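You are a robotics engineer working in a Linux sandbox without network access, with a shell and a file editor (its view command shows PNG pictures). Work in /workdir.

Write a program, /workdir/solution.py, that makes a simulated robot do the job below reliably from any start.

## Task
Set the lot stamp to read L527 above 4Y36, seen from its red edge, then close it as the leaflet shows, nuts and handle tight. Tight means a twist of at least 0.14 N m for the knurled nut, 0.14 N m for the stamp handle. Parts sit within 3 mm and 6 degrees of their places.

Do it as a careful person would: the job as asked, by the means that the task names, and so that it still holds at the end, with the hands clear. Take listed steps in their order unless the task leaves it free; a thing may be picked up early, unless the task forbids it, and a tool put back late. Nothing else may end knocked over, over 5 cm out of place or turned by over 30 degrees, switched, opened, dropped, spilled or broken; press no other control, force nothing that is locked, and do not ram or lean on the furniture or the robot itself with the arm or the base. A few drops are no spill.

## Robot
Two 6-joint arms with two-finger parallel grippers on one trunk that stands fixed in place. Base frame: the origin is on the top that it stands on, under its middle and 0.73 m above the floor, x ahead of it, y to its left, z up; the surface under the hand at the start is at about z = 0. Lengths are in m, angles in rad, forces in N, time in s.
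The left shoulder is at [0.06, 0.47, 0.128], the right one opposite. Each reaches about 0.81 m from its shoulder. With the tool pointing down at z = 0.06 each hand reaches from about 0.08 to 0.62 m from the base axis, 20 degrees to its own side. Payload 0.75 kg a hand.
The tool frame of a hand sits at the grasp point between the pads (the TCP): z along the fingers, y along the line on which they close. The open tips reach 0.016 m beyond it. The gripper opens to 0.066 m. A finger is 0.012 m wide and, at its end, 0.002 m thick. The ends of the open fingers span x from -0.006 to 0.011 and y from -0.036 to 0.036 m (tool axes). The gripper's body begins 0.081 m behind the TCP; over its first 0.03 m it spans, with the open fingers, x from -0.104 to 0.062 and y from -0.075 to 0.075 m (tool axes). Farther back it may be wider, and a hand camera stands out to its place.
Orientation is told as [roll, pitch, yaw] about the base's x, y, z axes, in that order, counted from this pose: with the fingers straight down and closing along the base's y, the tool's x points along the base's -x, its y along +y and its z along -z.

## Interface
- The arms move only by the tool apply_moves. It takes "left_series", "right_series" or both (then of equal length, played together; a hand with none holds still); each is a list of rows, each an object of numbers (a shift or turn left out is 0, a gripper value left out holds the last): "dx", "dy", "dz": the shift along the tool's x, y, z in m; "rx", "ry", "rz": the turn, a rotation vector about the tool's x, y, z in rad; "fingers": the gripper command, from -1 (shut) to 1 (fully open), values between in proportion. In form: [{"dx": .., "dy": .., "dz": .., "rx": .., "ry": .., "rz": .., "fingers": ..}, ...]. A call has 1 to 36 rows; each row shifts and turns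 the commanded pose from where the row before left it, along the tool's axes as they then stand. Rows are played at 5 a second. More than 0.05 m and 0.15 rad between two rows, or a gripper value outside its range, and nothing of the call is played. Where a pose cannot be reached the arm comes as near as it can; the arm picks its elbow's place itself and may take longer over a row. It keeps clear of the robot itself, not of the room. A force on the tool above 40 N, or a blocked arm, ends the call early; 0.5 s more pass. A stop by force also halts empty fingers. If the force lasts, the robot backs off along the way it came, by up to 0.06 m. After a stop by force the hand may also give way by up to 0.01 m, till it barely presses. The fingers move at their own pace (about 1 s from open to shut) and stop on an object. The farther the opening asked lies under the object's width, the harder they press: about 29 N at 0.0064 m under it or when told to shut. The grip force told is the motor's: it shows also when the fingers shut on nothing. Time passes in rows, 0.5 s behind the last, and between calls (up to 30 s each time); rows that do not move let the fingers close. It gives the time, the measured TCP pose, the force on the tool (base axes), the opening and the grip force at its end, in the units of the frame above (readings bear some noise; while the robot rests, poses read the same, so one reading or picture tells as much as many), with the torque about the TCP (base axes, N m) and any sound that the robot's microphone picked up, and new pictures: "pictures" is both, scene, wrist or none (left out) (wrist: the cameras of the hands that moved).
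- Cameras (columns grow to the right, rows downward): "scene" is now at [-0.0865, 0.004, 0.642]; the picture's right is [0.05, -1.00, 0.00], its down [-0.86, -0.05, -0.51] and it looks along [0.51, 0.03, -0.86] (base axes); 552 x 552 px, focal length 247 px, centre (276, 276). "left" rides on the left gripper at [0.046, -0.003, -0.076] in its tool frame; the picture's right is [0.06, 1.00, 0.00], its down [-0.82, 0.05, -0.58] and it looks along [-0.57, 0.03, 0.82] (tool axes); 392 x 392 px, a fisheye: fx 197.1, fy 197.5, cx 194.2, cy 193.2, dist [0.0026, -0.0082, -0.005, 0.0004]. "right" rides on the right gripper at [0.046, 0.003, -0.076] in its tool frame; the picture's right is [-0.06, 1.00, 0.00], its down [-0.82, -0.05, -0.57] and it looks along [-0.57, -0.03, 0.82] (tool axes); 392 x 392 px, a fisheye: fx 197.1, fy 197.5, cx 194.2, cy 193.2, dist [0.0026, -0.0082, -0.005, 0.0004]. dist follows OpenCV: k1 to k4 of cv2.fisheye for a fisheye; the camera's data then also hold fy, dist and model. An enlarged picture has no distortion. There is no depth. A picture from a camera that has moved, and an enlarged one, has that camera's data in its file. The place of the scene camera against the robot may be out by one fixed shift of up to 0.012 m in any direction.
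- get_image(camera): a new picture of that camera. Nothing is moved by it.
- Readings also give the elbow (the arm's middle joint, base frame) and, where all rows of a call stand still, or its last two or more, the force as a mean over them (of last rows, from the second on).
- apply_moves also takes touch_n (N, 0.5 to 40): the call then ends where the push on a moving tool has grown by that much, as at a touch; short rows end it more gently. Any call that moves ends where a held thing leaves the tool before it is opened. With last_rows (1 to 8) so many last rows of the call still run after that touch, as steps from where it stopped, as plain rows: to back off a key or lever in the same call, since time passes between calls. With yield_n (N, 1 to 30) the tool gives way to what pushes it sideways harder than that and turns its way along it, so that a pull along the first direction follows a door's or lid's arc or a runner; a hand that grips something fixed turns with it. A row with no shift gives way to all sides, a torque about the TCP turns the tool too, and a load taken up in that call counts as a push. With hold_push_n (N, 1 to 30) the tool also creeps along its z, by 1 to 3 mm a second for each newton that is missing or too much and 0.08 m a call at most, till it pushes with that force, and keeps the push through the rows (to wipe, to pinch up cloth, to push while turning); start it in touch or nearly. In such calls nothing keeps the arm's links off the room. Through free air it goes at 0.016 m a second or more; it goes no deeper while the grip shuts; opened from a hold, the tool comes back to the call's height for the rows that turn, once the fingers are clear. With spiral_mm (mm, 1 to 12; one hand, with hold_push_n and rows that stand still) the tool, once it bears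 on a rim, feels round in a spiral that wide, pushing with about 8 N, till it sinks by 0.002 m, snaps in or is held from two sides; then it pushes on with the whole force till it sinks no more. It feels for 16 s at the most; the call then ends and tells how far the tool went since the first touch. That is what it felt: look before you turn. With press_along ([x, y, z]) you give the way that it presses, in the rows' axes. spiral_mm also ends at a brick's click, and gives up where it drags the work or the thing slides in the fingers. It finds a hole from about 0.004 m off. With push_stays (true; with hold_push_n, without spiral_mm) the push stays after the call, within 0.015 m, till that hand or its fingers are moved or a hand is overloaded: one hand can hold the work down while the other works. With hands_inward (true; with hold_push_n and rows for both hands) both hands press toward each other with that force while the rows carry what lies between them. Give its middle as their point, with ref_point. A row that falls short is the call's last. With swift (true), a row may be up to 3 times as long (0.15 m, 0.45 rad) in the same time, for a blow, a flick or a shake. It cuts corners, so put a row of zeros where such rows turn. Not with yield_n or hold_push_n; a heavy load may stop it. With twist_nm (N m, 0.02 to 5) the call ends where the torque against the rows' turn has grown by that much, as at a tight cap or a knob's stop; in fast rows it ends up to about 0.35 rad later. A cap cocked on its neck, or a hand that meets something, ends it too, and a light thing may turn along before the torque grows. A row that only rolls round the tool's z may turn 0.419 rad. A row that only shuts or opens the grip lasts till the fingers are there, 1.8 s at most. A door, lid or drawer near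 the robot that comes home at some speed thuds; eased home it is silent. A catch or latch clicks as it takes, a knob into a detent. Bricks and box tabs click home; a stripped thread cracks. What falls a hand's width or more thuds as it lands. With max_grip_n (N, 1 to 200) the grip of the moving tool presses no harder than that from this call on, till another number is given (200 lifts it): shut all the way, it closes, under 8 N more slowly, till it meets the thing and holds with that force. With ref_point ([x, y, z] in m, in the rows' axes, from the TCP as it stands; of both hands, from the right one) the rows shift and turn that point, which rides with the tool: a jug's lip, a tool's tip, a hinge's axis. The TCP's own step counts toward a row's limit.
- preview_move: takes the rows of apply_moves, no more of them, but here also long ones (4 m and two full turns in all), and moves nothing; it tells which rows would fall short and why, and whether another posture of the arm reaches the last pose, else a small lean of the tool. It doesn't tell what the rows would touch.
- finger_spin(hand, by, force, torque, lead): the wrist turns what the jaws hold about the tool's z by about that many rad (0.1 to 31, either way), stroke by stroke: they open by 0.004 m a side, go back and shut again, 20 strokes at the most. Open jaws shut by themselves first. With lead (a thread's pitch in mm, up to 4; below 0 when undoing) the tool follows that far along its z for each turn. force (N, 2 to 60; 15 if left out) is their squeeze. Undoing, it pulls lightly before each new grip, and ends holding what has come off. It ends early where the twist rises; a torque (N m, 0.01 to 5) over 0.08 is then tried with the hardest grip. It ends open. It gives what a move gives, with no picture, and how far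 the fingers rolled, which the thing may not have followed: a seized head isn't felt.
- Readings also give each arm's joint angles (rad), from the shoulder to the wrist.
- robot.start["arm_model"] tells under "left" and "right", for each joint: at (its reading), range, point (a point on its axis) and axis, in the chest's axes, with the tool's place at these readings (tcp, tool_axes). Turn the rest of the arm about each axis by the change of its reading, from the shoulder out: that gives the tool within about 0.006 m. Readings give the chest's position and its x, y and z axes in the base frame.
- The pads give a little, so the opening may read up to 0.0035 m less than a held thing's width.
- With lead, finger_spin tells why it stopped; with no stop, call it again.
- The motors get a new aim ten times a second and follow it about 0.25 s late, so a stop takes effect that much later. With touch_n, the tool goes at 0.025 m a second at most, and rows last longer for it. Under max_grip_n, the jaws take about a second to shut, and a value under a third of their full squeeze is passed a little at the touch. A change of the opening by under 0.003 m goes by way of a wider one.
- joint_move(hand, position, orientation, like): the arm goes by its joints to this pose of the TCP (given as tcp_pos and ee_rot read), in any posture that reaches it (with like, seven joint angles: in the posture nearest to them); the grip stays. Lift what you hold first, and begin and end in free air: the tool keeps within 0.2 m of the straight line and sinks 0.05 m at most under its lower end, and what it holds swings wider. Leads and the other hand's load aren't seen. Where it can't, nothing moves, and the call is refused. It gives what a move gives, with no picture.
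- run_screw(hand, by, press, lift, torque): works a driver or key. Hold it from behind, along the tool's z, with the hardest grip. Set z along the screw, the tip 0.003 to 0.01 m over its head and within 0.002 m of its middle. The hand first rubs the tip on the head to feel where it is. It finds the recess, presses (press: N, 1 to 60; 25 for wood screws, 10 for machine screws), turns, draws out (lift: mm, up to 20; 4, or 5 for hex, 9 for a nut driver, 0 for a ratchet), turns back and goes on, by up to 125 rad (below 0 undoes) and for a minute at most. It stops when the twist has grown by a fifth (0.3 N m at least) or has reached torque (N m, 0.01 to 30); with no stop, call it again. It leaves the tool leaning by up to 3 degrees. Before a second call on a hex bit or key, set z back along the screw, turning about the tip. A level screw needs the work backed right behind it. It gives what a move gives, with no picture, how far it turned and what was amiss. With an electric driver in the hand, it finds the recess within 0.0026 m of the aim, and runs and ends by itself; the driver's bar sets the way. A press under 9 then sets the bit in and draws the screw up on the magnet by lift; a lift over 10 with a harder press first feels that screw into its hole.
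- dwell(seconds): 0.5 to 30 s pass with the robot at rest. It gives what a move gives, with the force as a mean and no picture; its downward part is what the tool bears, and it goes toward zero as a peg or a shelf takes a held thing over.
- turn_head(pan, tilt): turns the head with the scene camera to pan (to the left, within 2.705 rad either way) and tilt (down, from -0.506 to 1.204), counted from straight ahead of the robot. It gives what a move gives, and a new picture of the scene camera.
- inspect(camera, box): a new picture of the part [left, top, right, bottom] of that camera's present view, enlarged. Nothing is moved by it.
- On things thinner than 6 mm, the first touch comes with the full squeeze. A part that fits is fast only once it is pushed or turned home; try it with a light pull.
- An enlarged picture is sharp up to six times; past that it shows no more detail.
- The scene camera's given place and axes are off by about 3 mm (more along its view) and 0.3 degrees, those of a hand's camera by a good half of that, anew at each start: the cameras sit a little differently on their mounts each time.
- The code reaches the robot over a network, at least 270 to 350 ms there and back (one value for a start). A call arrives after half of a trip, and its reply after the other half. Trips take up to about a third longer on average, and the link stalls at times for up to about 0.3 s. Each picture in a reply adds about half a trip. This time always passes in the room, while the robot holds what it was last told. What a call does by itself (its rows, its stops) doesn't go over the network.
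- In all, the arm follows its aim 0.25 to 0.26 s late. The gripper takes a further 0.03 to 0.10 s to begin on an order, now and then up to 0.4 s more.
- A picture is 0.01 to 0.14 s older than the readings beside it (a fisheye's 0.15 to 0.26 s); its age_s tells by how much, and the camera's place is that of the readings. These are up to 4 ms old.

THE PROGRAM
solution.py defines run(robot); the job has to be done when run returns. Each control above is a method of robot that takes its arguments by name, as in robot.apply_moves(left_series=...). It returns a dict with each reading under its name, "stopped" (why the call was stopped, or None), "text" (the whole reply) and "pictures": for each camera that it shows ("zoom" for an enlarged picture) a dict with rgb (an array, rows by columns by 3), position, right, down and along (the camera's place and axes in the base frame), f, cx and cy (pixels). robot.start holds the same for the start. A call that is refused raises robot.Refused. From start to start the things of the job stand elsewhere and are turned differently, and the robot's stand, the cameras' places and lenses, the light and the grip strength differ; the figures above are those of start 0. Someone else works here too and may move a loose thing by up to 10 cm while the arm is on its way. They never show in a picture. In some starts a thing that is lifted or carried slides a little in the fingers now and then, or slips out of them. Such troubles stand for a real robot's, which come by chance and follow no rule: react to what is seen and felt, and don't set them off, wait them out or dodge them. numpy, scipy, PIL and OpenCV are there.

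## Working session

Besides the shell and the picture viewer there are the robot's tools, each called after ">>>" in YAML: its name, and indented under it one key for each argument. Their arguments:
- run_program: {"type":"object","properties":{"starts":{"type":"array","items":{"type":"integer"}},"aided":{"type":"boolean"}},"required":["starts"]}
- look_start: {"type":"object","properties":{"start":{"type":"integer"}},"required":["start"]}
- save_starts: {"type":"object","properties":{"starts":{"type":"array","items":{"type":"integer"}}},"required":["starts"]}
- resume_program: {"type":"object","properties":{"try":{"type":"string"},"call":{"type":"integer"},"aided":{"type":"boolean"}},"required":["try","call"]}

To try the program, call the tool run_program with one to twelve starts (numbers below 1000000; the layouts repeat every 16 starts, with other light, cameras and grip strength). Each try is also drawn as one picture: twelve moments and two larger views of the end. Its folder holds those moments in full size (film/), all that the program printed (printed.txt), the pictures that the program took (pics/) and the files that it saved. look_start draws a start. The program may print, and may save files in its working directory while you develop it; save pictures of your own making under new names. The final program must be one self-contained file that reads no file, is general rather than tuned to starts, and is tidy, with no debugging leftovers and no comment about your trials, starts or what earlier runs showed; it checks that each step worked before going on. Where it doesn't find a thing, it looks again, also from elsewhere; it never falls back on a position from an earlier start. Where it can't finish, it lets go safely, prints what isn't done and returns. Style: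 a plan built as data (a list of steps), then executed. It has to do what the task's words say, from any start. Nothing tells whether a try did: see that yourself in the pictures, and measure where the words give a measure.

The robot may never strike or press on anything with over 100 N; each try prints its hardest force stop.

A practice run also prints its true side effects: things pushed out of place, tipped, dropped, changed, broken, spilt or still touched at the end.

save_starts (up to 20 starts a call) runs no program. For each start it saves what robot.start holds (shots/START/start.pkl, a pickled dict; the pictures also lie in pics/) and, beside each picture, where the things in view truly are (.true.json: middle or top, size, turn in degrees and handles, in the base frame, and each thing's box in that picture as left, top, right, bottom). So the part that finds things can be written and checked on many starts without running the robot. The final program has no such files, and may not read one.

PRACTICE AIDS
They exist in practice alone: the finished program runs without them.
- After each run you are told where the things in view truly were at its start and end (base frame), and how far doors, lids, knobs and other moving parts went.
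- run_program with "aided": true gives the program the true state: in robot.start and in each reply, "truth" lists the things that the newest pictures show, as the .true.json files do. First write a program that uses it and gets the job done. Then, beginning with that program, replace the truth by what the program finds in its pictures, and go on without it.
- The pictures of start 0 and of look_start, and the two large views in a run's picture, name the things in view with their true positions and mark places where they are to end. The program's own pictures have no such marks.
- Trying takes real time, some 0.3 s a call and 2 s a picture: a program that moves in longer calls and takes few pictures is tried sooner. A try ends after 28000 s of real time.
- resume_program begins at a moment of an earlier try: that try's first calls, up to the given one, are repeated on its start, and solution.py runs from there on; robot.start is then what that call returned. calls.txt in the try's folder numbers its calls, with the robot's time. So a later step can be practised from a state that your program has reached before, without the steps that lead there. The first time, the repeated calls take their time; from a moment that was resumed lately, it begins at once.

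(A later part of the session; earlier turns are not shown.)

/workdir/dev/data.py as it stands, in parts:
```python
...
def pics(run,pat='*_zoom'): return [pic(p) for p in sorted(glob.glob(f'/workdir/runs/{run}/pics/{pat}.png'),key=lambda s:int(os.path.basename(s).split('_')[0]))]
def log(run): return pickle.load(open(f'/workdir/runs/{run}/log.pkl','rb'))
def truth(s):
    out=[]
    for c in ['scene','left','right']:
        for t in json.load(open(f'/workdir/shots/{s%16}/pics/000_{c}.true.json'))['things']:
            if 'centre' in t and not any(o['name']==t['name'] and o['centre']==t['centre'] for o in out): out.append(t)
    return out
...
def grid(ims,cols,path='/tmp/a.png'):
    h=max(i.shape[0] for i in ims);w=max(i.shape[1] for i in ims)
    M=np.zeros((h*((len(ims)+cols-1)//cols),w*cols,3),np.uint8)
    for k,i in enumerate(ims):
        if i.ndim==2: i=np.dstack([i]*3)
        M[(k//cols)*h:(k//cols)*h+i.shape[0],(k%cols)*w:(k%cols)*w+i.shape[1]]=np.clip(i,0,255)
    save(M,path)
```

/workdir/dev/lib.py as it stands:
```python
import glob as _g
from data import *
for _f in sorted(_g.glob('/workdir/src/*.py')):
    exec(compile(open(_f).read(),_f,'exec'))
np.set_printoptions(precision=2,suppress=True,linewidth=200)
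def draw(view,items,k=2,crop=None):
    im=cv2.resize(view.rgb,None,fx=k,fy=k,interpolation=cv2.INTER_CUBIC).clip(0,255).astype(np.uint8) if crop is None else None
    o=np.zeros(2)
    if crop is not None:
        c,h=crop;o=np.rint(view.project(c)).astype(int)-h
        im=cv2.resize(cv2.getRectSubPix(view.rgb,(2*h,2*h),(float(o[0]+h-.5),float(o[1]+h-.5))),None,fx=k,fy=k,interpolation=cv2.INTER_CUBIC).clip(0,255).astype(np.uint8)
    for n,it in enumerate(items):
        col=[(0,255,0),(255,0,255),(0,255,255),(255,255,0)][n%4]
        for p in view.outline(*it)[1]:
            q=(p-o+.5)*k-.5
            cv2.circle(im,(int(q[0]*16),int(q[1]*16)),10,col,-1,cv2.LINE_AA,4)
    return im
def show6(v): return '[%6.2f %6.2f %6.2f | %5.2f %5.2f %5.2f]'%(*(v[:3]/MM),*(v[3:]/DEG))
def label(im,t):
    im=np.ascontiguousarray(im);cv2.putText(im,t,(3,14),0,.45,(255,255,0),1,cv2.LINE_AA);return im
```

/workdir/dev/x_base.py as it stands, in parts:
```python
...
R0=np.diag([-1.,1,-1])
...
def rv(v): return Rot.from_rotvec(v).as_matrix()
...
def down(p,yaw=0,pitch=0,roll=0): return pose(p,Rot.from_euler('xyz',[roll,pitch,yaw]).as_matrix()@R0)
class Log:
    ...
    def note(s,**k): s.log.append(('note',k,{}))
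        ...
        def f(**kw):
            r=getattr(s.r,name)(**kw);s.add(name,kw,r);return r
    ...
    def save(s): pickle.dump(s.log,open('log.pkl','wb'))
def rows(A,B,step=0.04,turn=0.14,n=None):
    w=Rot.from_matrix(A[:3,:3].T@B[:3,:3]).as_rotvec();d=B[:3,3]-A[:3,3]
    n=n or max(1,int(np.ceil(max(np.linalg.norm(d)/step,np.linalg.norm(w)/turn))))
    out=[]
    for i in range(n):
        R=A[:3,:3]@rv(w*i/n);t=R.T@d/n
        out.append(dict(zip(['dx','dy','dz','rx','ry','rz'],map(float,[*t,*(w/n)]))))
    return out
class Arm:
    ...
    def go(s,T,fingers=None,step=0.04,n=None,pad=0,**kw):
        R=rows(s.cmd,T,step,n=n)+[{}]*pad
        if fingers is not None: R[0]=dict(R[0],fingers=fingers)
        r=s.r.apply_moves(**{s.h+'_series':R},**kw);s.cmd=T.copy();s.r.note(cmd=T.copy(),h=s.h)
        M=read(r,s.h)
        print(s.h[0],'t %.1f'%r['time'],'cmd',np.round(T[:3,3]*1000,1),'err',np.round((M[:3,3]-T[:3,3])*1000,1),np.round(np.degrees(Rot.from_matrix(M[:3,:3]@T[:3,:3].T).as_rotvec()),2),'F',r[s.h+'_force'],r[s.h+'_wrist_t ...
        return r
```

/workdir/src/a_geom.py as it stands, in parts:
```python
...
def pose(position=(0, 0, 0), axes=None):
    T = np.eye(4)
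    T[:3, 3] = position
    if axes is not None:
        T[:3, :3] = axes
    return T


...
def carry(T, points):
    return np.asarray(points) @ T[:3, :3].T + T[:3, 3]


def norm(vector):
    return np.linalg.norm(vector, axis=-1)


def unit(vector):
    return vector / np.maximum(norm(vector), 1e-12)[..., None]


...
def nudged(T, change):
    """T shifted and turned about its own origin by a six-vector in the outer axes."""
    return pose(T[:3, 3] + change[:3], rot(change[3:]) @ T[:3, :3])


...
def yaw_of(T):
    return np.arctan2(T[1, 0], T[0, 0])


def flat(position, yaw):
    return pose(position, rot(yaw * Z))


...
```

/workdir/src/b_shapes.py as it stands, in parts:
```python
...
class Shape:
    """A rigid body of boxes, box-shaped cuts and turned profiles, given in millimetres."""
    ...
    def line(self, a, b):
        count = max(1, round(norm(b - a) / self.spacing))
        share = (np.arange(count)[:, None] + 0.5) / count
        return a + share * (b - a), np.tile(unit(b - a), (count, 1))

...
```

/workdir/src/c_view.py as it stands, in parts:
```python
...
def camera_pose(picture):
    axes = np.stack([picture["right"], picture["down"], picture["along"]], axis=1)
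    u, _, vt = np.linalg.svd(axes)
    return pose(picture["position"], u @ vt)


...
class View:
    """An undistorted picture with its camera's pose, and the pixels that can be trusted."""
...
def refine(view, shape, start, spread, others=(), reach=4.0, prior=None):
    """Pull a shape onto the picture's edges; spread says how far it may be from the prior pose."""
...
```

View /tmp/a.png

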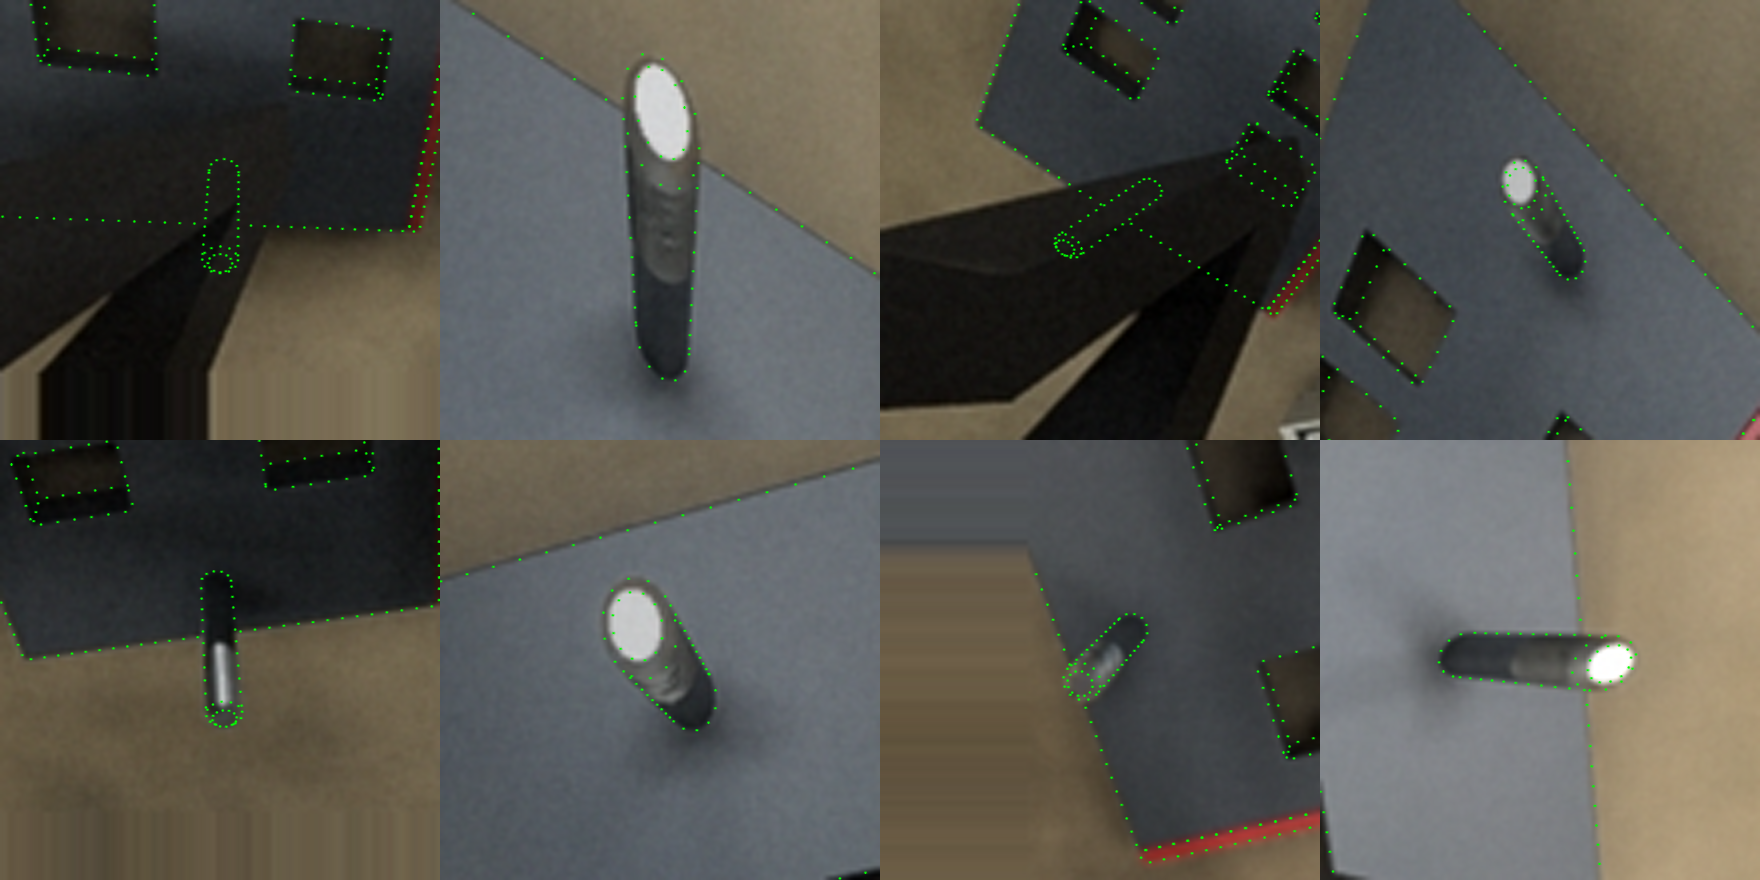

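```bash
cd /workdir/src; cat >> b_shapes.py <<'E'


POCKETS = [(x, y) for y in (22, -22) for x in (-34.5, -11.5, 11.5, 34.5)]
FRAME = Shape(boxes=[[(-76, -43, 0), (76, 43, 9)], [(-76, -45.9, 0), (76, -43, 9)]],
              cuts=[[(x - 7.65, y - 9.65, 0), (x + 7.65, y + 9.65, 9)] for x, y in POCKETS],
              turned=[((x, 0), [(3, 9), (3, 42), (2.1, 43)]) for x in (-62, 62)], spacing=3)
E
cd ../dev; cat > t4.py <<'E'
from lib import *
D={}
for s in (12,14,30):
    P=pics('006_start%d'%s);F=pickle.load(open(f'/tmp/fits{s}.pkl','rb'));L=log('006_start%d'%s)
    R=[];cmd=None
    for n,kw,r in L:
        if n=='note':cmd=kw['cmd']
        if n=='inspect':R.append((kw,r,cmd))
    D[s]=dict(model=L[0][2]['arm_model'],obs=[],start=L[0][2])
    for p,T,(kw,r,cmd) in zip(P,F,R):
        v=View(p,camera_pose(p),0.8);f=refine(v,FRAME,T,[.02]*3+[.1]*3,reach=4)
        D[s]['obs'].append(dict(cam=kw['camera'],C=v.camera,T=f.pose,I=f.information,m=f.match,r=r,cmd=cmd))
pickle.dump(D,open('/tmp/kin.pkl','wb'))
E
python3 t4.py; cat > t5.py <<'E'
from lib import *
from scipy.optimize import least_squares
D=pickle.load(open('/tmp/kin.pkl','rb'))
J=[0,1,3,4,5,6];R0=np.diag([-1.,1,-1])
def chain(m,q):
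    T=pose([0,0,.128]);out=[]
    for k,j in enumerate(J):
        a=unit(np.array(m['axis'][j]));p=np.array(m['point'][j]);R=rot(a*(q[k]-m['at'][j]))
        out.append((carry(T,p),T[:3,:3]@a));T=T@pose(p-R@p,R)
    return T@pose(m['tcp'],np.array(m['tool_axes']).T),out
def grav(m,q):
    T,c=chain(m,q);P=[x[0] for x in c]
    masses=[(1,.8,P[1]*.3+P[2]*.7),(2,.45,P[2]*.4+P[3]*.6),(2,.4,P[4]*.6+P[3]*.4),(5,.8,carry(T,[-.005,0,-.11]))]
    return np.array([sum(mm*np.cross(p-c[k][0],-9.81*Z)@c[k][1] for l,mm,p in masses if l>=k) for k in range(6)])
def read(r,h): return pose(r[h+'_tcp_pos'],Rotation.from_euler('xyz',r[h+'_ee_rot']).as_matrix()@R0)
if __name__=='__main__':
 for s,d in D.items():
  t=truth(s)[0];sc=d['obs'][0]
  F0=flat([*t['centre'][:2],0],yaw_of(sc['T']))@pose([0,.0015,0])
  for h in('left','right'):
    m=d['model'][h];O=[o for o in d['obs'] if o['cam']==h and o['m']>.45]
    Q=[np.array(o['r'][h+'_joint angles'])[J] for o in O];G=[grav(m,q) for q in Q]
    e=np.array([gap(chain(m,q)[0],read(o['r'],h)) for q,o in zip(Q,O)]);
    if s==12:print('fk vs read',show6(e.mean(0)),show6(e.std(0)))
    def errs(x):
        out=[]
        for o,q,g in zip(O,Q,G):
            dq=x[:6]+x[6:12]*g
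            C=chain(m,q+dq)[0]@inv(chain(m,q)[0])@o['C']@nudged(np.eye(4),x[12:18])
            out.append(gap(C@inv(o['C'])@o['T'],nudged(F0,np.r_[x[18:21],0,0,x[21]])))
        return np.array(out)
    sig=np.r_[[.05]*6,[.01]*6,[.002]*3,[.004]*3,.0005,.0005,.003,.005]
    W=[np.linalg.cholesky(np.linalg.inv(np.linalg.inv(o['I'])+np.diag([.0003]*3+[.002]*3)**2)).T for o in O]
    res=lambda x:np.r_[np.concatenate([w@e for w,e in zip(W,errs(x))]),x/sig]
    x=least_squares(res,np.zeros(22),x_scale=sig,loss='soft_l1',f_scale=3,max_nfev=15).x
    E=errs(x);print(s,h,'off',x[:6]/DEG,'c',x[6:12]/DEG,'cam',show6(x[12:18]),'F',x[18:21]/MM,'\n   rms',show6(E.std(0)))
    if s==30 and h=='left':
        for i,(e,q,g) in enumerate(zip(E,Q,G)): print(show6(e),q,np.sign(q-Q[i-1]).astype(int),g[1:5])
E
python3 t5.py
```

```text
Traceback (most recent call last):
  File "/workdir/dev/t5.py", line 22, in <module>
    Q=[np.array(o['r'][h+'_joint angles'])[J] for o in O];G=[grav(m,q) for q in Q]
                ~~~~~~^^^^^^^^^^^^^^^^^^^
KeyError: 'left_joint angles'
```

```bash
cd /workdir/dev; python3 - <<'E'
from data import *
L=log('006_start12')
print([ (k,v) for k,v in L[6][2].items() if k!='truth'], L[6][0])
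print(list(L[1][2].keys()))
E
python3 - <<'E'
s=open('t4.py').read()
s=s.replace("if n=='inspect':R.append((kw,r,cmd))","if n=='apply_moves':last=r\n        if n=='inspect':R.append((kw,last,cmd))")
open('t4.py','w').write(s)
E
python3 t4.py; python3 t5.py
```

```text
[('stopped', None), ('text', '6.00 times; it has an f, cx and cy of its own'), ('6.00 times; it has an f, cx and cy of its own', ''), ('pictures', {'zoom': {'position': array([-0.0803, -0.    ,  0.6487]), 'right': array([-2.e-04, -1.e+00,  0.e+00]), 'down': array([-8.126e-01,  2.000e-04, -5.828e-01]), 'along': array([ 5.828e-01, -1.000e-04, -8.126e-01]), 'f': 1641.5, 'cx': 330.0, 'cy': -12.0, 'age_s': 0.039}})] inspect
['stopped', 'text', 'time', 'left_tcp_pos', 'left_ee_rot', 'left_force', 'left_wrist_torque', 'left_gripper_width', 'left_grasp_force', 'left_joint angles', 'left_elbow', 'right_tcp_pos', 'right_ee_rot', 'right_force', 'right_wrist_torque', 'right_gripper_width', 'right_grasp_force', 'right_joint angles', 'right_elbow', "right joints allow a turn about the tool's z of", 'chest position', 'chest axes', 'head pan, tilt', 'truth', 'pictures']
fk vs read [ -0.22  -0.07  -0.08 |  0.01  0.02 -0.00] [  0.28   0.23   0.30 |  0.06  0.05  0.06]
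12 left off [ 1.05  0.19 -0.02 -2.54 -0.13 -0.37] c [ 0.   -0.   -0.   -0.1  -0.03  0.09] cam [  0.38  -0.77   0.68 |  0.03 -0.01 -0.00] F [0.1  0.08 5.6 ] 
   rms [  0.17   0.18   0.24 |  0.17  0.10  0.06]
fk vs read [  0.12  -0.04   0.02 | -0.01  0.02  0.01] [  0.35   0.22   0.27 |  0.07  0.05  0.06]
12 right off [ 1.51 -0.2  -0.32 -2.1  -1.7  -4.57] c [-0.    0.03  0.06  0.48 -0.14  0.02] cam [  1.92  -0.11  -1.62 |  0.03 -0.08 -0.12] F [0.3  0.27 2.95] 
   rms [  0.10   0.18   0.23 |  0.10  0.10  0.06]
14 left off [ 0.01 -0.15 -0.13  0.17  0.2   2.76] c [ 0.    0.02 -0.01 -0.17 -0.17  0.02] cam [ -0.73   0.41   3.19 | -0.05  0.09  0.03] F [ 0.33 -0.67  6.86] 
   rms [  0.17   0.17   0.29 |  0.20  0.16  0.04]
14 right off [ 1.41 -0.68 -0.83 -1.06 -2.32 -0.88] c [ 0.    0.05  0.23  0.72 -0.25  0.04] cam [  1.53  -0.28   0.25 |  0.06  0.03 -0.00] F [0.56 0.88 4.99] 
   rms [  0.16   0.31   0.66 |  0.26  0.17  0.07]
30 left off [-0.04  0.06 -0.33  0.22  0.17  2.86] c [ 0.    0.01  0.02 -0.1  -0.1  -0.  ] cam [  0.20  -1.06  -2.56 |  0.08 -0.14 -0.14] F [ 0.24 -0.61  5.81] 
   rms [  0.18   0.22   0.29 |  0.23  0.16  0.05]
[ -0.07   0.28  -0.14 | -0.15  0.08 -0.06] [ 1.05  0.52  1.32  0.06  1.67 -0.13] [-1  1 -1  1  1 -1] [ 7.92  3.54 -0.04 -0.22]
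[ -0.19   0.04  -0.30 | -0.18  0.06  0.06] [0.96 0.25 1.74 0.35 1.11 0.68] [-1 -1  1  1 -1  1] [ 6.51  3.64 -0.17  0.04]
[  0.01   0.34  -0.26 |  0.16  0.11  0.04] [0.96 0.31 1.62 0.33 1.09 1.49] [ 1  1 -1 -1 -1  1] [ 6.98  3.74 -0.15  0.07]
[ -0.08   0.11  -0.11 |  0.20 -0.05 -0.03] [ 1.2   0.41  1.43 -0.09  1.19  2.22] [ 1  1 -1 -1  1  1] [7.58 3.82 0.09 0.06]
[ -0.17   0.03  -0.60 |  0.18  0.29  0.11] [0.95 0.61 1.14 0.42 1.61 1.66] [-1  1 -1  1  1 -1] [ 8.49  3.69 -0.25 -0.15]
[  0.06   0.23  -0.10 |  0.26  0.05 -0.06] [ 1.13  0.62  1.16 -0.1   1.65  1.26] [ 1  1  1 -1  1 -1] [ 8.47  3.62  0.11 -0.19]
[  0.37   0.01  -0.05 |  0.31 -0.06 -0.04] [1.15 0.76 0.81 0.   1.86 0.26] [ 1  1 -1  1  1 -1] [ 9.15  3.73  0.01 -0.17]
[  0.24  -0.04   0.11 | -0.09 -0.02  0.08] [ 1.09  0.87  0.62  0.07  1.94 -0.85] [-1  1 -1  1  1 -1] [ 9.53  3.72 -0.07 -0.17]
[ -0.26   0.00  -0.29 | -0.24  0.05 -0.01] [ 1.07  0.19  1.76  0.01  1.   -1.8 ] [-1 -1  1 -1 -1 -1] [ 6.25  3.73 -0.04  0.12]
[  0.22   0.39   0.36 |  0.16 -0.11  0.01] [ 1.06  0.28  1.58  0.15  1.16 -2.34] [-1  1 -1  1  1 -1] [ 6.83  3.8  -0.12  0.06]
[  0.21  -0.05   0.31 |  0.10 -0.13  0.04] [ 1.23  0.34  1.6  -0.38  1.23 -1.92] [ 1  1  1 -1  1  1] [ 6.99  3.61  0.2  -0.05]
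[  0.00   0.07   0.22 | -0.25  0.26 -0.09] [ 1.31  0.29  1.61 -0.35  1.34 -1.35] [ 1 -1  1  1  1  1] [ 6.72  3.64  0.19 -0.07]
[ -0.00  -0.07   0.35 | -0.06  0.10 -0.04] [ 1.32  0.6   1.1  -0.3   1.58 -0.51] [ 1  1 -1  1  1  1] [ 8.56  3.81  0.19 -0.07]
[  0.32  -0.03  -0.43 |  0.11 -0.38 -0.07] [ 1.23  0.78  0.81 -0.12  1.95  0.43] [-1  1 -1  1  1  1] [ 9.14  3.66  0.1  -0.24]
[  0.05   0.02   0.18 |  0.07 -0.15 -0.03] [1.14 0.42 1.37 0.1  1.46 1.36] [-1 -1  1  1 -1  1] [ 7.58  3.74 -0.03 -0.07]
[ -0.07  -0.04  -0.45 | -0.22 -0.26  0.03] [1.02 0.37 1.48 0.36 1.46 1.76] [-1 -1  1  1  0  1] [ 7.2   3.63 -0.2  -0.13]
[ -0.01   0.18  -0.56 |  0.44  0.27  0.06] [1.09 0.6  1.06 0.1  1.65 2.06] [ 1  1 -1 -1  1  1] [ 8.48  3.75 -0.03 -0.14]
[  0.03  -0.40  -0.72 | -1.09  0.28 -0.17] [1.13 0.22 1.79 0.08 1.03 1.65] [ 1 -1  1 -1 -1 -1] [ 6.28  3.58 -0.01  0.06]
[  0.15   0.23   0.04 |  0.03  0.12  0.04] [1.12 0.39 1.47 0.03 1.12 0.81] [-1  1 -1 -1  1 -1] [7.54 3.88 0.01 0.14]
[  0.21  -0.00   0.27 | -0.01  0.30 -0.04] [ 1.24  0.54  1.18 -0.15  1.5  -0.12] [ 1  1 -1 -1  1 -1] [ 8.3   3.84  0.1  -0.02]
[  0.18   0.00   0.10 | -0.11  0.02  0.05] [ 1.23  0.38  1.47 -0.29  1.25 -1.11] [-1 -1  1 -1 -1 -1] [7.4  3.81 0.15 0.04]
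[ -0.07   0.03   0.28 |  0.03  0.06  0.00] [ 1.33  0.4   1.53 -0.44  1.29 -1.64] [ 1  1  1 -1  1 -1] [ 7.31  3.61  0.24 -0.08]
[  0.16  -0.22   0.21 |  0.05  0.06 -0.01] [ 1.27  0.37  1.58 -0.23  0.97 -2.05] [-1 -1  1  1 -1 -1] [7.32 3.75 0.09 0.12]
[  0.24  -0.15   0.38 |  0.03  0.17 -0.00] [ 1.29  0.37  1.53 -0.26  1.24 -1.75] [ 1  0 -1 -1  1  1] [ 7.26  3.7   0.12 -0.01]
[ -0.38  -0.17  -0.37 | -0.36  0.20 -0.03] [ 1.12  0.35  1.51 -0.08  1.36 -1.26] [-1 -1 -1  1  1  1] [ 7.12  3.69  0.02 -0.05]
[  0.04  -0.94   0.10 | -0.14  0.24 -0.07] [ 1.14  0.55  1.24  0.09  1.43 -0.23] [ 1  1 -1  1  1  1] [ 8.28  3.8  -0.07 -0.01]
[  0.12   0.21  -0.33 | -0.52  0.15 -0.06] [1.11 0.55 1.13 0.09 1.78 0.81] [-1  1 -1 -1  1  1] [ 8.19  3.68 -0.03 -0.2 ]
[ -0.06   0.29  -0.11 |  0.24  0.05  0.00] [0.98 0.4  1.42 0.24 1.37 1.48] [-1 -1  1  1 -1  1] [ 7.46  3.76 -0.12 -0.03]
[  0.11  -0.01  -0.49 |  0.05 -0.52 -0.01] [ 1.2   0.38  1.52 -0.03  1.27  2.18] [ 1 -1  1 -1 -1  1] [ 7.27  3.66  0.05 -0.04]
[  0.17   0.20  -0.47 |  0.36 -0.21 -0.09] [1.08 0.33 1.55 0.07 1.03 1.93] [-1 -1  1  1 -1 -1] [ 7.17  3.86 -0.01  0.14]
[ -0.26   0.04   0.17 | -0.05  0.10  0.01] [1.18 0.49 1.44 0.   1.22 0.88] [ 1  1 -1 -1  1 -1] [7.89 3.69 0.03 0.03]
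[ -0.15   0.13   0.23 | -0.04  0.12 -0.01] [1.18 0.49 1.43 0.   1.22 0.87] [-1  1 -1  0  1 -1] [7.91 3.69 0.03 0.03]
[ -0.13  -0.23  -0.13 | -0.06  0.08  0.03] [1.17 0.5  1.42 0.   1.22 0.87] [-1  1 -1  0  1 -1] [7.94 3.7  0.03 0.03]
[ -0.08  -0.20  -0.03 |  0.00  0.17 -0.02] [1.17 0.5  1.42 0.   1.22 0.87] [0 0 0 0 0 0] [7.94 3.7  0.03 0.03]
[  0.02   0.13   0.08 | -0.03  0.10 -0.00] [1.18 0.5  1.42 0.   1.22 0.87] [1 0 1 0 0 1] [7.94 3.69 0.03 0.02]
[ -0.53  -0.13  -0.09 | -0.02  0.10  0.01] [1.19 0.5  1.42 0.   1.22 0.88] [ 1  0  1  0 -1  1] [7.93 3.69 0.03 0.02]
[ -0.20  -0.13   0.04 | -0.11  0.09 -0.03] [1.19 0.5  1.43 0.   1.22 0.89] [1 0 1 0 0 1] [7.92 3.68 0.03 0.02]
[ -0.26  -0.15  -0.26 | -0.10  0.04  0.02] [ 1.19  0.5   1.43 -0.    1.22  0.89] [-1  0  1 -1  0  0] [7.92 3.68 0.03 0.02]
[  0.30  -0.02   0.23 | -0.04  0.08 -0.00] [ 1.18  0.5   1.43 -0.    1.22  0.88] [-1  0 -1  0  0 -1] [7.92 3.68 0.03 0.02]
[ -0.14  -0.11   0.32 | -0.04  0.06  0.02] [ 1.18  0.5   1.44 -0.    1.22  0.88] [-1  0  1  0 -1 -1] [7.91 3.67 0.03 0.02]
[ -0.14  -0.01  -0.03 | -0.02  0.05 -0.01] [ 1.18  0.5   1.45 -0.    1.21  0.87] [-1  0  1  0 -1 -1] [7.89 3.64 0.03 0.01]
[  0.03  -0.44   0.40 | -0.06  0.02  0.01] [ 1.18  0.5   1.45 -0.    1.21  0.87] [0 0 1 0 0 0] [7.89 3.64 0.03 0.01]
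[  0.06  -0.20   0.22 | -0.02  0.04  0.02] [ 1.18  0.5   1.43 -0.    1.22  0.88] [ 1  0 -1  0  1  1] [7.92 3.67 0.03 0.02]
[  0.07   0.01   0.03 | -0.02  0.11 -0.00] [ 1.18  0.5   1.42 -0.    1.22  0.88] [ 1  1 -1  0  1  0] [7.95 3.7  0.03 0.03]
[ -0.00  -0.13  -0.12 | -0.08  0.09  0.02] [ 1.19  0.51  1.4  -0.    1.23  0.88] [ 1  1 -1  0  1  1] [8.01 3.71 0.03 0.03]
[ -0.02  -0.15  -0.16 | -0.05  0.09  0.01] [ 1.19  0.51  1.4  -0.    1.23  0.88] [0 1 0 0 0 0] [8.01 3.7  0.03 0.02]
[ -0.01   0.26  -0.08 | -0.03  0.06  0.02] [ 1.19  0.51  1.41 -0.    1.23  0.88] [-1  0  1  0 -1  0] [7.99 3.69 0.03 0.02]
30 right off [ 1.47 -0.74 -0.82 -1.06 -2.33 -0.91] c [-0.    0.06  0.23  0.62 -0.31  0.05] cam [ -1.23  -2.01  -2.11 | -0.07  0.03  0.02] F [0.55 0.83 4.94] 
   rms [  0.22   0.31   0.38 |  0.20  0.14  0.07]
```

```bash
cd /workdir/dev; cat > t6.py <<'E'
from t5 import *
def jac(m,q):
    T,c=chain(m,q);return T,np.array([np.r_[np.cross(a,T[:3,3]-p),a] for p,a in c]).T
def ik(m,T,q):
    q=q.copy()
    for i in range(6):
        F,Jm=jac(m,q);q+=np.linalg.solve(Jm,gap(T,F))
    return q
if __name__=='__main__':
 for run in ('004_start14','006_start12','006_start30'):
  L=log(run);m=L[0][2]['arm_model']['left'];rows=[]
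  for (n,kw,r),(n2,k2,_) in zip(L,L[1:]):
    if n=='apply_moves' and k2['h']=='left':
        q0=np.array(r['left_joint angles'])[J];q=ik(m,read(r,'left'),q0);qc=ik(m,k2['cmd'],q0)
        tau=jac(m,q)[1].T@np.r_[r['left_force'],r['left_wrist_torque']]
        rows.append((q,qc,tau))
  q,qc,tau=map(np.array,zip(*rows))
  print(run)
  for j in range(6):
    a=np.polyfit((q-qc)[:,j],tau[:,j],1);print(j,'kp %.0f b %.2f'%tuple(a),'zero at mrad %.1f'%(-a[1]/a[0]*1e3),'res %.2f'%np.std(tau[:,j]-np.polyval(a,(q-qc)[:,j])),'err range mrad',np.percentile((q-qc)[:,j]*1e3,[0,10,50,90,100]))
  if run=='004_start14':
    for i in range(3,48,1): print(np.round((qc[i]-qc[3])*1e3,1),np.round((q[i]-qc[i])*1e3,1))
  if run=='006_start12':
    for i in range(2,16,1): print(np.round((qc[i]-qc[i-1])*1e3),np.round((q[i]-qc[i])*1e3,1))
E
python3 t6.py
```

```text
004_start14
0 kp 21 b -0.04 zero at mrad 1.8 res 0.29 err range mrad [-14.95  -2.19   0.13   2.27   3.43]
1 kp -5 b -0.07 zero at mrad -13.8 res 0.95 err range mrad [-13.42  -8.56   2.55  10.08  19.59]
2 kp 259 b 1.03 zero at mrad -4.0 res 1.04 err range mrad [-13.3  -10.51  -4.59   5.9   13.17]
3 kp -6 b -0.03 zero at mrad -5.0 res 0.11 err range mrad [-6.12 -5.97 -4.77 -3.92 16.54]
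4 kp -53 b 0.25 zero at mrad 4.7 res 0.95 err range mrad [-10.32  -2.94   3.55   7.38  14.54]
5 kp 2 b -0.00 zero at mrad 2.3 res 0.02 err range mrad [-10.64   1.57   3.32   6.19   8.44]
[0. 0. 0. 0. 0. 0.] [ -0.5 -10.2  -7.2  -4.1   8.3   2.8]
[ 0. -0.  0. -0. -0.  0.] [-0.6 -8.9 -7.7 -4.9  9.3  4.1]
[ 0. -0.  0. -0. -0.  0.] [-0.3 -8.4 -7.5 -4.9  8.6  4.4]
[ 0. -0.  0. -0. -0.  0.] [-1.2 -8.  -7.5 -2.9  8.9  2.8]
[-1.9  1.2 -2.1 -0.   0.9 -1.9] [-0.5 -8.2 -5.4 -3.3  7.9  3.7]
[-3.9  2.5 -4.2 -0.   1.7 -3.9] [ 0.6 -9.1 -3.4 -3.3  6.9  4.7]
[-5.8  3.7 -6.3 -0.   2.6 -5.8] [-0.6 -8.6 -1.9 -4.1  6.7  3.8]
[-7.8  5.  -8.4 -0.   3.4 -7.8] [ 1.1 -9.3  0.5 -4.1  5.   3.5]
[ -9.7   6.2 -10.5  -0.    4.3  -9.7] [ 1.3 -7.7  0.9 -2.9  5.6  4.3]
[-11.6   7.5 -12.7  -0.    5.2 -11.6] [ 1.7 -6.8  2.  -3.9  3.3  4.1]
[ -9.7   6.2 -10.5  -0.    4.3  -9.7] [-0.3 -3.8 -1.4 -3.9  3.6  2. ]
[-7.8  5.  -8.4 -0.   3.4 -7.8] [-1.5 -2.4 -4.  -3.9  4.9  0.8]
[-5.8  3.7 -6.3 -0.   2.6 -5.8] [-2.5 -1.  -6.1 -3.9  5.6 -0.2]
[-3.9  2.5 -4.2 -0.   1.7 -3.9] [-2.7  0.2 -7.1 -3.9  5.4  1.6]
[-1.9  1.2 -2.1 -0.   0.9 -1.9] [ -2.2   2.4 -10.5  -3.9   6.6   2.1]
[ 0.  0.  0. -0. -0. -0.] [ -2.9   2.9 -10.1  -4.1   3.6   1.6]
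[ 1.9 -1.2  2.1  0.  -0.8  1.9] [ -1.    4.9 -13.3  -4.9   6.5   3.7]
[ 3.9 -2.4  4.1  0.  -1.7  3.9] [-1.9  6.  -9.4 -5.1  4.7  1.9]
[ 5.9 -3.6  6.2  0.  -2.5  5.9] [-2.3  6.3 -7.5 -5.2  2.5  0.5]
[ 3.9 -2.4  4.1  0.  -1.7  3.9] [-0.3  4.6 -3.9 -5.2  0.6  2.5]
[ 1.9 -1.2  2.1  0.  -0.8  1.9] [ 1.9  4.5 -3.3 -5.9  2.   5. ]
[ 0. -0.  0. -0. -0. -0.] [ 2.3  3.1 -1.3 -4.6  0.8  5.8]
[-0.8 -3.   5.1 -0.  -2.1 -0.8] [ 2.9  6.2 -6.5 -4.6  2.9  6.5]
[-1.6 -6.  10.1 -0.  -4.1 -1.6] [  2.8  10.1 -11.   -4.    4.8   6.2]
[-2.4 -9.  15.1 -0.  -6.2 -2.4] [ 3.3 11.4 -9.5 -4.8  3.9  8. ]
[ -3.2 -11.9  20.1  -0.   -8.2  -3.2] [  3.2  14.9 -11.5  -4.4   6.8   7.7]
[ -4.  -14.9  25.1  -0.  -10.2  -4. ] [  3.4  17.6 -10.7  -5.6   6.1   8.4]
[ -4.8 -17.9  30.1  -0.  -12.2  -4.8] [ 3.2 19.6 -7.9 -4.5  3.9  7.8]
[ -4.  -14.9  25.1  -0.  -10.2  -4. ] [ 2.2 16.  -2.  -4.5  1.5  6.8]
[ -3.2 -11.9  20.1  -0.   -8.2  -3.2] [ 1.3 13.2  2.  -4.5  0.3  5.9]
[-2.4 -9.  15.1 -0.  -6.2 -2.4] [ 0.1  9.9  5.9 -3.7 -2.1  4.4]
[-1.6 -6.  10.1 -0.  -4.1 -1.6] [-0.1  7.1  7.3 -4.8 -3.3  4.6]
[-0.8 -3.   5.1 -0.  -2.1 -0.8] [-0.5  3.2  7.  -5.6 -2.7  4.5]
[ 0.  0.  0. -0. -0.  0.] [-1.6  1.5  7.1 -4.8 -2.8  3.1]
[ 0.8  3.  -5.1  0.   2.1  0.8] [-1.7 -2.5 13.2 -6.  -7.5  3.4]
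[  1.6   6.  -10.2   0.    4.2   1.6] [-2.5 -4.6  9.2 -4.8 -4.3  0.2]
[  2.4   9.  -15.3   0.    6.3   2.4] [-1.7 -6.9  5.7 -6.1 -3.3  1.4]
[  1.6   6.  -10.2   0.    4.2   1.6] [-1.  -4.3  0.9 -5.3 -2.9  1.8]
[ 0.8  3.  -5.1  0.   2.1  0.8] [-0.  -1.4 -4.  -5.3 -0.9  2.8]
[ 0.  0.  0. -0. -0. -0.] [  0.3   2.9 -10.3  -4.1   3.6   2.8]
[-0.  -1.2 -1.5  0.   2.7 -0. ] [ 0.4  3.8 -7.  -4.1 -0.4  2.8]
[-0.  -2.4 -3.1  0.   5.5 -0. ] [-0.3  4.9 -5.8 -4.1 -2.9  2.1]
[-0.  -3.6 -4.6  0.   8.2 -0. ] [ 0.2  6.2 -4.2 -4.2 -0.4  2.6]
[-0.  -4.8 -6.2  0.  10.9 -0. ] [ 0.4  7.2 -2.5 -5.  -1.1  3. ]
[-0.  -5.9 -7.7  0.  13.7 -0. ] [ 0.5  7.7 -0.6 -5.  -3.6  3.2]
006_start12
0 kp 15 b 0.05 zero at mrad -3.3 res 0.46 err range mrad [-22.12  -4.7    0.34   4.53   5.83]
1 kp -9 b 0.36 zero at mrad 40.0 res 0.88 err range mrad [-28.7  -11.6    0.4   27.83  34.11]
2 kp 171 b 0.73 zero at mrad -4.3 res 1.87 err range mrad [-20.77 -11.35  -2.32  11.64  31.44]
3 kp -3 b -0.02 zero at mrad -8.0 res 0.15 err range mrad [-13.15 -10.14  -5.08  -2.03  15.28]
4 kp -133 b 0.89 zero at mrad 6.7 res 1.43 err range mrad [-12.14  -4.03   5.51  11.65  13.97]
5 kp 1 b -0.00 zero at mrad 0.6 res 0.03 err range mrad [-26.91 -11.65  -4.15   4.66   7.55]
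[-131.   97.  271.   67.   17. -116.] [  1.2 -22.9   3.4  -5.7  -2.1   3.3]
[ -89. -307.  427.  291. -580.  822.] [  1.4  22.6 -11.  -10.1  11.5  -3.7]
[   7.   92. -127.  -36.  -13.  815.] [-3.3 -8.   1.1 -4.4  8.5  0.2]
[ 230.  104. -205. -412.  110.  719.] [ -2.5 -15.1  11.6  -6.   -4.    2. ]
[-256.  195. -275.  516.  408. -568.] [  1.1 -10.4   3.4  -4.8   1.    3.6]
[ 193.  -22.   25. -524.   47. -393.] [ -3.1  31.6 -20.8  -1.7  11.7  -0.1]
[   16.   176.  -371.   114.   226. -1006.] [ -5.3 -11.6  12.3  -4.6  -3.5   4.9]
[  -67.   103.  -177.    62.    61. -1108.] [ 2.7 -0.3 -8.4 -7.   6.9  4.7]
[ -15. -706. 1155.  -66. -937. -952.] [ 0.3 23.8 -9.6 -8.8 10.8  5.5]
[  -4.  118. -200.  141.  160. -532.] [  2.7 -12.2  11.1  -8.3  -3.5   6. ]
[ 168.   64.   32. -527.   85.  419.] [-3.3 -8.3 -8.5  1.9 -1.1 -4.3]
[ 83. -86.   9.  32. 111. 573.] [ 2.3 25.9 -1.5 -8.9  3.1 -2.4]
[  -0.  356. -543.   42.  240.  833.] [  3.2  -3.2  -1.1 -10.7   3.7 -13.5]
[ -94.  170. -286.  194.  373.  943.] [  3.1   5.7 -15.7 -10.9  12.2 -10.7]
006_start30
0 kp 20 b -0.07 zero at mrad 3.4 res 0.40 err range mrad [-17.09  -2.46   1.89   5.34   8.52]
1 kp -14 b 0.47 zero at mrad 32.7 res 0.93 err range mrad [-10.42  -8.7    1.52  31.24  35.09]
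2 kp 213 b 0.80 zero at mrad -3.7 res 1.84 err range mrad [-21.52 -14.05   0.35  10.74  14.09]
3 kp -7 b -0.06 zero at mrad -7.7 res 0.15 err range mrad [-15.95  -8.58  -2.99   0.    13.94]
4 kp -151 b 0.93 zero at mrad 6.2 res 1.50 err range mrad [-6.43 -3.23  3.17 11.39 17.35]
5 kp 1 b 0.01 zero at mrad -8.1 res 0.03 err range mrad [-10.12  -7.32  -1.71   6.74  15.65]
```

```bash
cd /workdir; cat dev/x_base.py > solution.py; cat >> solution.py <<'E'
J=[0,1,3,4,5,6]
def fk(m,q):
    T=pose([0,0,.128],np.eye(3))
    for k,j in enumerate(J):
        a=np.array(m['axis'][j]);a/=np.linalg.norm(a);p=np.array(m['point'][j]);R=rv(a*(q[k]-m['at'][j]))
        T=T@pose(p-R@p,R)
    return T@pose(m['tcp'],Rot.from_matrix(np.array(m['tool_axes']).T).as_matrix())
def run(robot):
    import io,contextlib
    robot=Log(robot)
    rng=np.random.default_rng(1)
    with contextlib.redirect_stdout(io.StringIO()):
        L=Arm(robot,'left');R=Arm(robot,'right')
        R.go(down([0.3,-0.3,0.13],0.5))
        r=L.go(down([0.24,0.0,0.09],-1))
        q={A.h:np.array(r[A.h+'_joint angles'])[J] for A in(L,R)}
        d=np.zeros(6);sg=np.ones(6)
        lim=np.array([12,35,30,20,20,20])*1e-3
        for i in range(200):
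            sg=np.where(rng.random(6)<0.06,-sg,sg);sg=np.where(abs(d)>lim,-np.sign(d),sg)
            d=d+sg*lim*rng.choice([0,0.03,0.06,0.12,0.2,0.4],6)
            kw={}
            for A in (L,R):
                T=fk(robot.start['arm_model'][A.h],q[A.h]+d)
                kw[A.h+'_series']=rows(A.cmd,T,n=1)+[{}];A.cmd=T
            robot.apply_moves(**kw);robot.note(q={h:q[h]+d for h in q})
            if i%10==9:
                robot.dwell(seconds=3);robot.note(q={h:q[h]+d for h in q})
    robot.save()
E
```

```text
(no output)
```

>>> run_program:
  starts: [12,30]
  aided: true

```text
start 12: the program ran to its end; ended at 327 s after 222 calls; force stops 0; side effects: none; picture: runs/007_start12/film.png
truly, at the start (base frame, m): stamp frame middle [0.231, 0.021, 0.024], turned -154.0 degrees; two type middle [0.371, 0.264, 0.022], turned -35.0 degrees; three type middle [0.333, 0.124, 0.014], turned -10.0 degrees; four type middle [0.426, -0.02, 0.014], turned 85.0 degrees; five type middle [0.143, 0.166, 0.014], turned 40.0 degrees; six type middle [0.569, 0.303, 0.014], turned -137.0 degrees; seven type middle [0.366, 0.346, 0.022], turned 44.0 degrees; letter l type middle [0.405, 0.054, 0.014], turned -84.0 degrees; letter y type middle [0.457, 0.319, 0.022], turned 149.0 degrees; stamp back plate middle [0.259, -0.208, 0.022], turned -98.0 degrees; knurled nut middle [0.181, -0.326, 0.015], turned 97.0 degrees; knurled nut middle [0.523, -0.324, 0.007], turned 149.0 degrees; stamp handle middle [0.404, -0.309, 0.037], turned 108.0 degrees; nine type middle [0.324, 0.229, 0.022], turned -92.0 degrees; eight type middle [0.326, 0.289, 0.022], turned -92.0 degrees; lot stamp parts board middle [0.327, 0.319, 0.007], turned -92.0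 degrees
truly, at the end (base frame, m): stamp frame middle [0.231, 0.021, 0.024], turned -154.0 degrees; two type middle [0.371, 0.264, 0.022], turned -35.0 degrees; three type middle [0.333, 0.124, 0.014], turned -10.0 degrees; five type middle [0.143, 0.166, 0.014], turned 40.0 degrees; six type middle [0.569, 0.303, 0.014], turned -137.0 degrees; seven type middle [0.366, 0.346, 0.022], turned 44.0 degrees; letter l type middle [0.405, 0.054, 0.014], turned -84.0 degrees; stamp back plate middle [0.259, -0.208, 0.022], turned -98.0 degrees; knurled nut middle [0.181, -0.326, 0.015], turned 97.0 degrees; knurled nut middle [0.523, -0.324, 0.007], turned 149.0 degrees; stamp handle middle [0.404, -0.309, 0.037], turned 108.0 degrees; lot stamp parts board middle [0.322, -0.374, 0.004], turned -95.0 degrees; nine type middle [0.324, 0.229, 0.022], turned -92.0 degrees; eight type middle [0.326, 0.289, 0.022], turned -92.0 degrees; lot stamp leaflet middle [0.583, -0.04, 0.133], turned -90.0 degrees; lot stamp parts board middle [0.327, 0.319, 0.007], turned -92.0 degrees

start 30: the program ran to its end; ended at 322 s after 222 calls; force stops 0; side effects: none; picture: runs/007_start30/film.png
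truly, at the start (base frame, m): stamp frame middle [0.241, 0.028, 0.024], turned 180.0 degrees; two type middle [0.503, 0.523, 0.014], turned -143.0 degrees; three type middle [0.481, 0.197, 0.022], turned 165.0 degrees; four type middle [0.26, 0.247, 0.022], turned 89.0 degrees; five type middle [0.338, 0.106, 0.014], turned 144.0 degrees; six type middle [0.378, 0.498, 0.014], turned 135.0 degrees; seven type middle [0.434, 0.332, 0.022], turned -12.0 degrees; letter l type middle [0.26, 0.354, 0.022], turned 57.0 degrees; letter y type middle [0.238, 0.143, 0.014], turned 6.0 degrees; stamp back plate middle [0.209, -0.142, 0.022], turned 93.0 degrees; knurled nut middle [0.455, -0.274, 0.015], turned 37.0 degrees; knurled nut middle [0.418, -0.056, 0.007], turned 17.0 degrees; stamp handle middle [0.393, -0.224, 0.037], turned 164.0 degrees; nine type middle [0.383, 0.235, 0.022], turned -90.0 degrees; eight type middle [0.383, 0.295, 0.022], turned -90.0 degrees; letter m type middle [0.298, 0.355, 0.022], turned -90.0 degrees
truly, at the end (base frame, m): stamp frame middle [0.241, 0.028, 0.024], turned 180.0 degrees; three type middle [0.481, 0.197, 0.022], turned 165.0 degrees; four type middle [0.26, 0.247, 0.022], turned 89.0 degrees; five type middle [0.338, 0.106, 0.014], turned 144.0 degrees; six type middle [0.378, 0.498, 0.014], turned 135.0 degrees; seven type middle [0.434, 0.332, 0.022], turned -12.0 degrees; letter l type middle [0.26, 0.354, 0.022], turned 57.0 degrees; letter y type middle [0.238, 0.143, 0.014], turned 6.0 degrees; stamp back plate middle [0.209, -0.142, 0.022], turned 93.0 degrees; knurled nut middle [0.455, -0.274, 0.015], turned 37.0 degrees; knurled nut middle [0.418, -0.056, 0.007], turned 17.0 degrees; stamp handle middle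 [0.393, -0.224, 0.037], turned 164.0 degrees; lot stamp parts board middle [0.368, -0.305, 0.004], turned -91.0 degrees; nine type middle [0.383, 0.235, 0.022], turned -90.0 degrees; eight type middle [0.383, 0.295, 0.022], turned -90.0 degrees; lot stamp parts board middle [0.383, 0.325, 0.007], turned -90.0 degrees
```

```bash
cd /workdir/dev; cat >> data.py <<'E'
def plot(series,w=450,h=330,title='',line=True):
    im=np.full((h,w,3),255,np.uint8)
    xs=np.concatenate([s[0] for s in series]);ys=np.concatenate([s[1] for s in series])
    x0,x1,y0,y1=xs.min(),xs.max(),ys.min(),ys.max()
    f=lambda x,y:(int(35+(x-x0)/(x1-x0+1e-9)*(w-45)),int(h-20-(y-y0)/(y1-y0+1e-9)*(h-30)))
    def ticks(a,b):
        st=10**np.floor(np.log10((b-a)/4+1e-9));st*=[k for k in(1,2,5,10) if (b-a)/st/k<=9][0]
        return np.arange(np.ceil(a/st),np.floor(b/st)+1)*st
    for t in ticks(x0,x1): cv2.line(im,f(t,y0),f(t,y1),(220,220,220));cv2.putText(im,'%g'%t,(f(t,y0)[0]-8,h-5),0,.35,(0,0,0))
    for t in ticks(y0,y1): cv2.line(im,f(x0,t),f(x1,t),(220,220,220));cv2.putText(im,'%g'%t,(2,f(x0,t)[1]+3),0,.35,(0,0,0))
    for k,(x,y) in enumerate(series):
        c=[(220,0,0),(0,0,220),(0,160,0),(200,120,0),(150,0,150),(0,150,150)][k%6];P=[f(a,b) for a,b in zip(x,y)]
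        if line: cv2.polylines(im,[np.array(P)],False,c,1,cv2.LINE_AA)
        for p in P: cv2.circle(im,p,2,c,-1)
    cv2.putText(im,title,(40,12),0,.45,(0,0,0));return im
E
cat > t7.py <<'E'
from t6 import *
def qread(m,r,h):
    q0=np.array(r[h+'_joint angles'])[J];F,Jm=jac(m,q0);c=chain(m,q0)[1]
    Je=np.zeros((3,6))
    for k in range(2): Je[:,k]=np.cross(c[k][1],c[2][0]-c[k][0])
    A=np.vstack([np.eye(6)/5e-4,Jm[:3]/1e-4,Jm[3:]/8e-4,Je/2e-4]);g=gap(read(r,h),F)
    return q0+np.linalg.lstsq(A,np.r_[np.zeros(6),g[:3]/1e-4,g[3:]/8e-4,(r[h+'_elbow']-c[2][0])/2e-4],rcond=None)[0]
if __name__=='__main__':
  ims=[];D={}
  for run,h in (('007_start12','left'),('007_start12','right'),('007_start30','left'),('007_start30','right')):
    L=log(run);m=L[0][2]['arm_model'][h];rows=[]
    for (n,kw,r),(n2,k2,_) in zip(L,L[1:]):
        if 'q' in k2: rows.append((qread(m,r,h),k2['q'][h]))
    q,qc=map(np.array,zip(*rows));D[run,h]=(q,qc)
    ims.append([plot([((q-qc[0])[:,j]*1e3,(qc-q)[:,j]*1e3)],title=f'{run} {h} j{j}: cmd-q vs q',h=270) for j in range(6)])
  grid([ims[k][j] for j in range(6) for k in range(4)],4)
  pickle.dump(D,open('/tmp/fr.pkl','wb'))
E
python3 t7.py
```

```text
(no output)
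```

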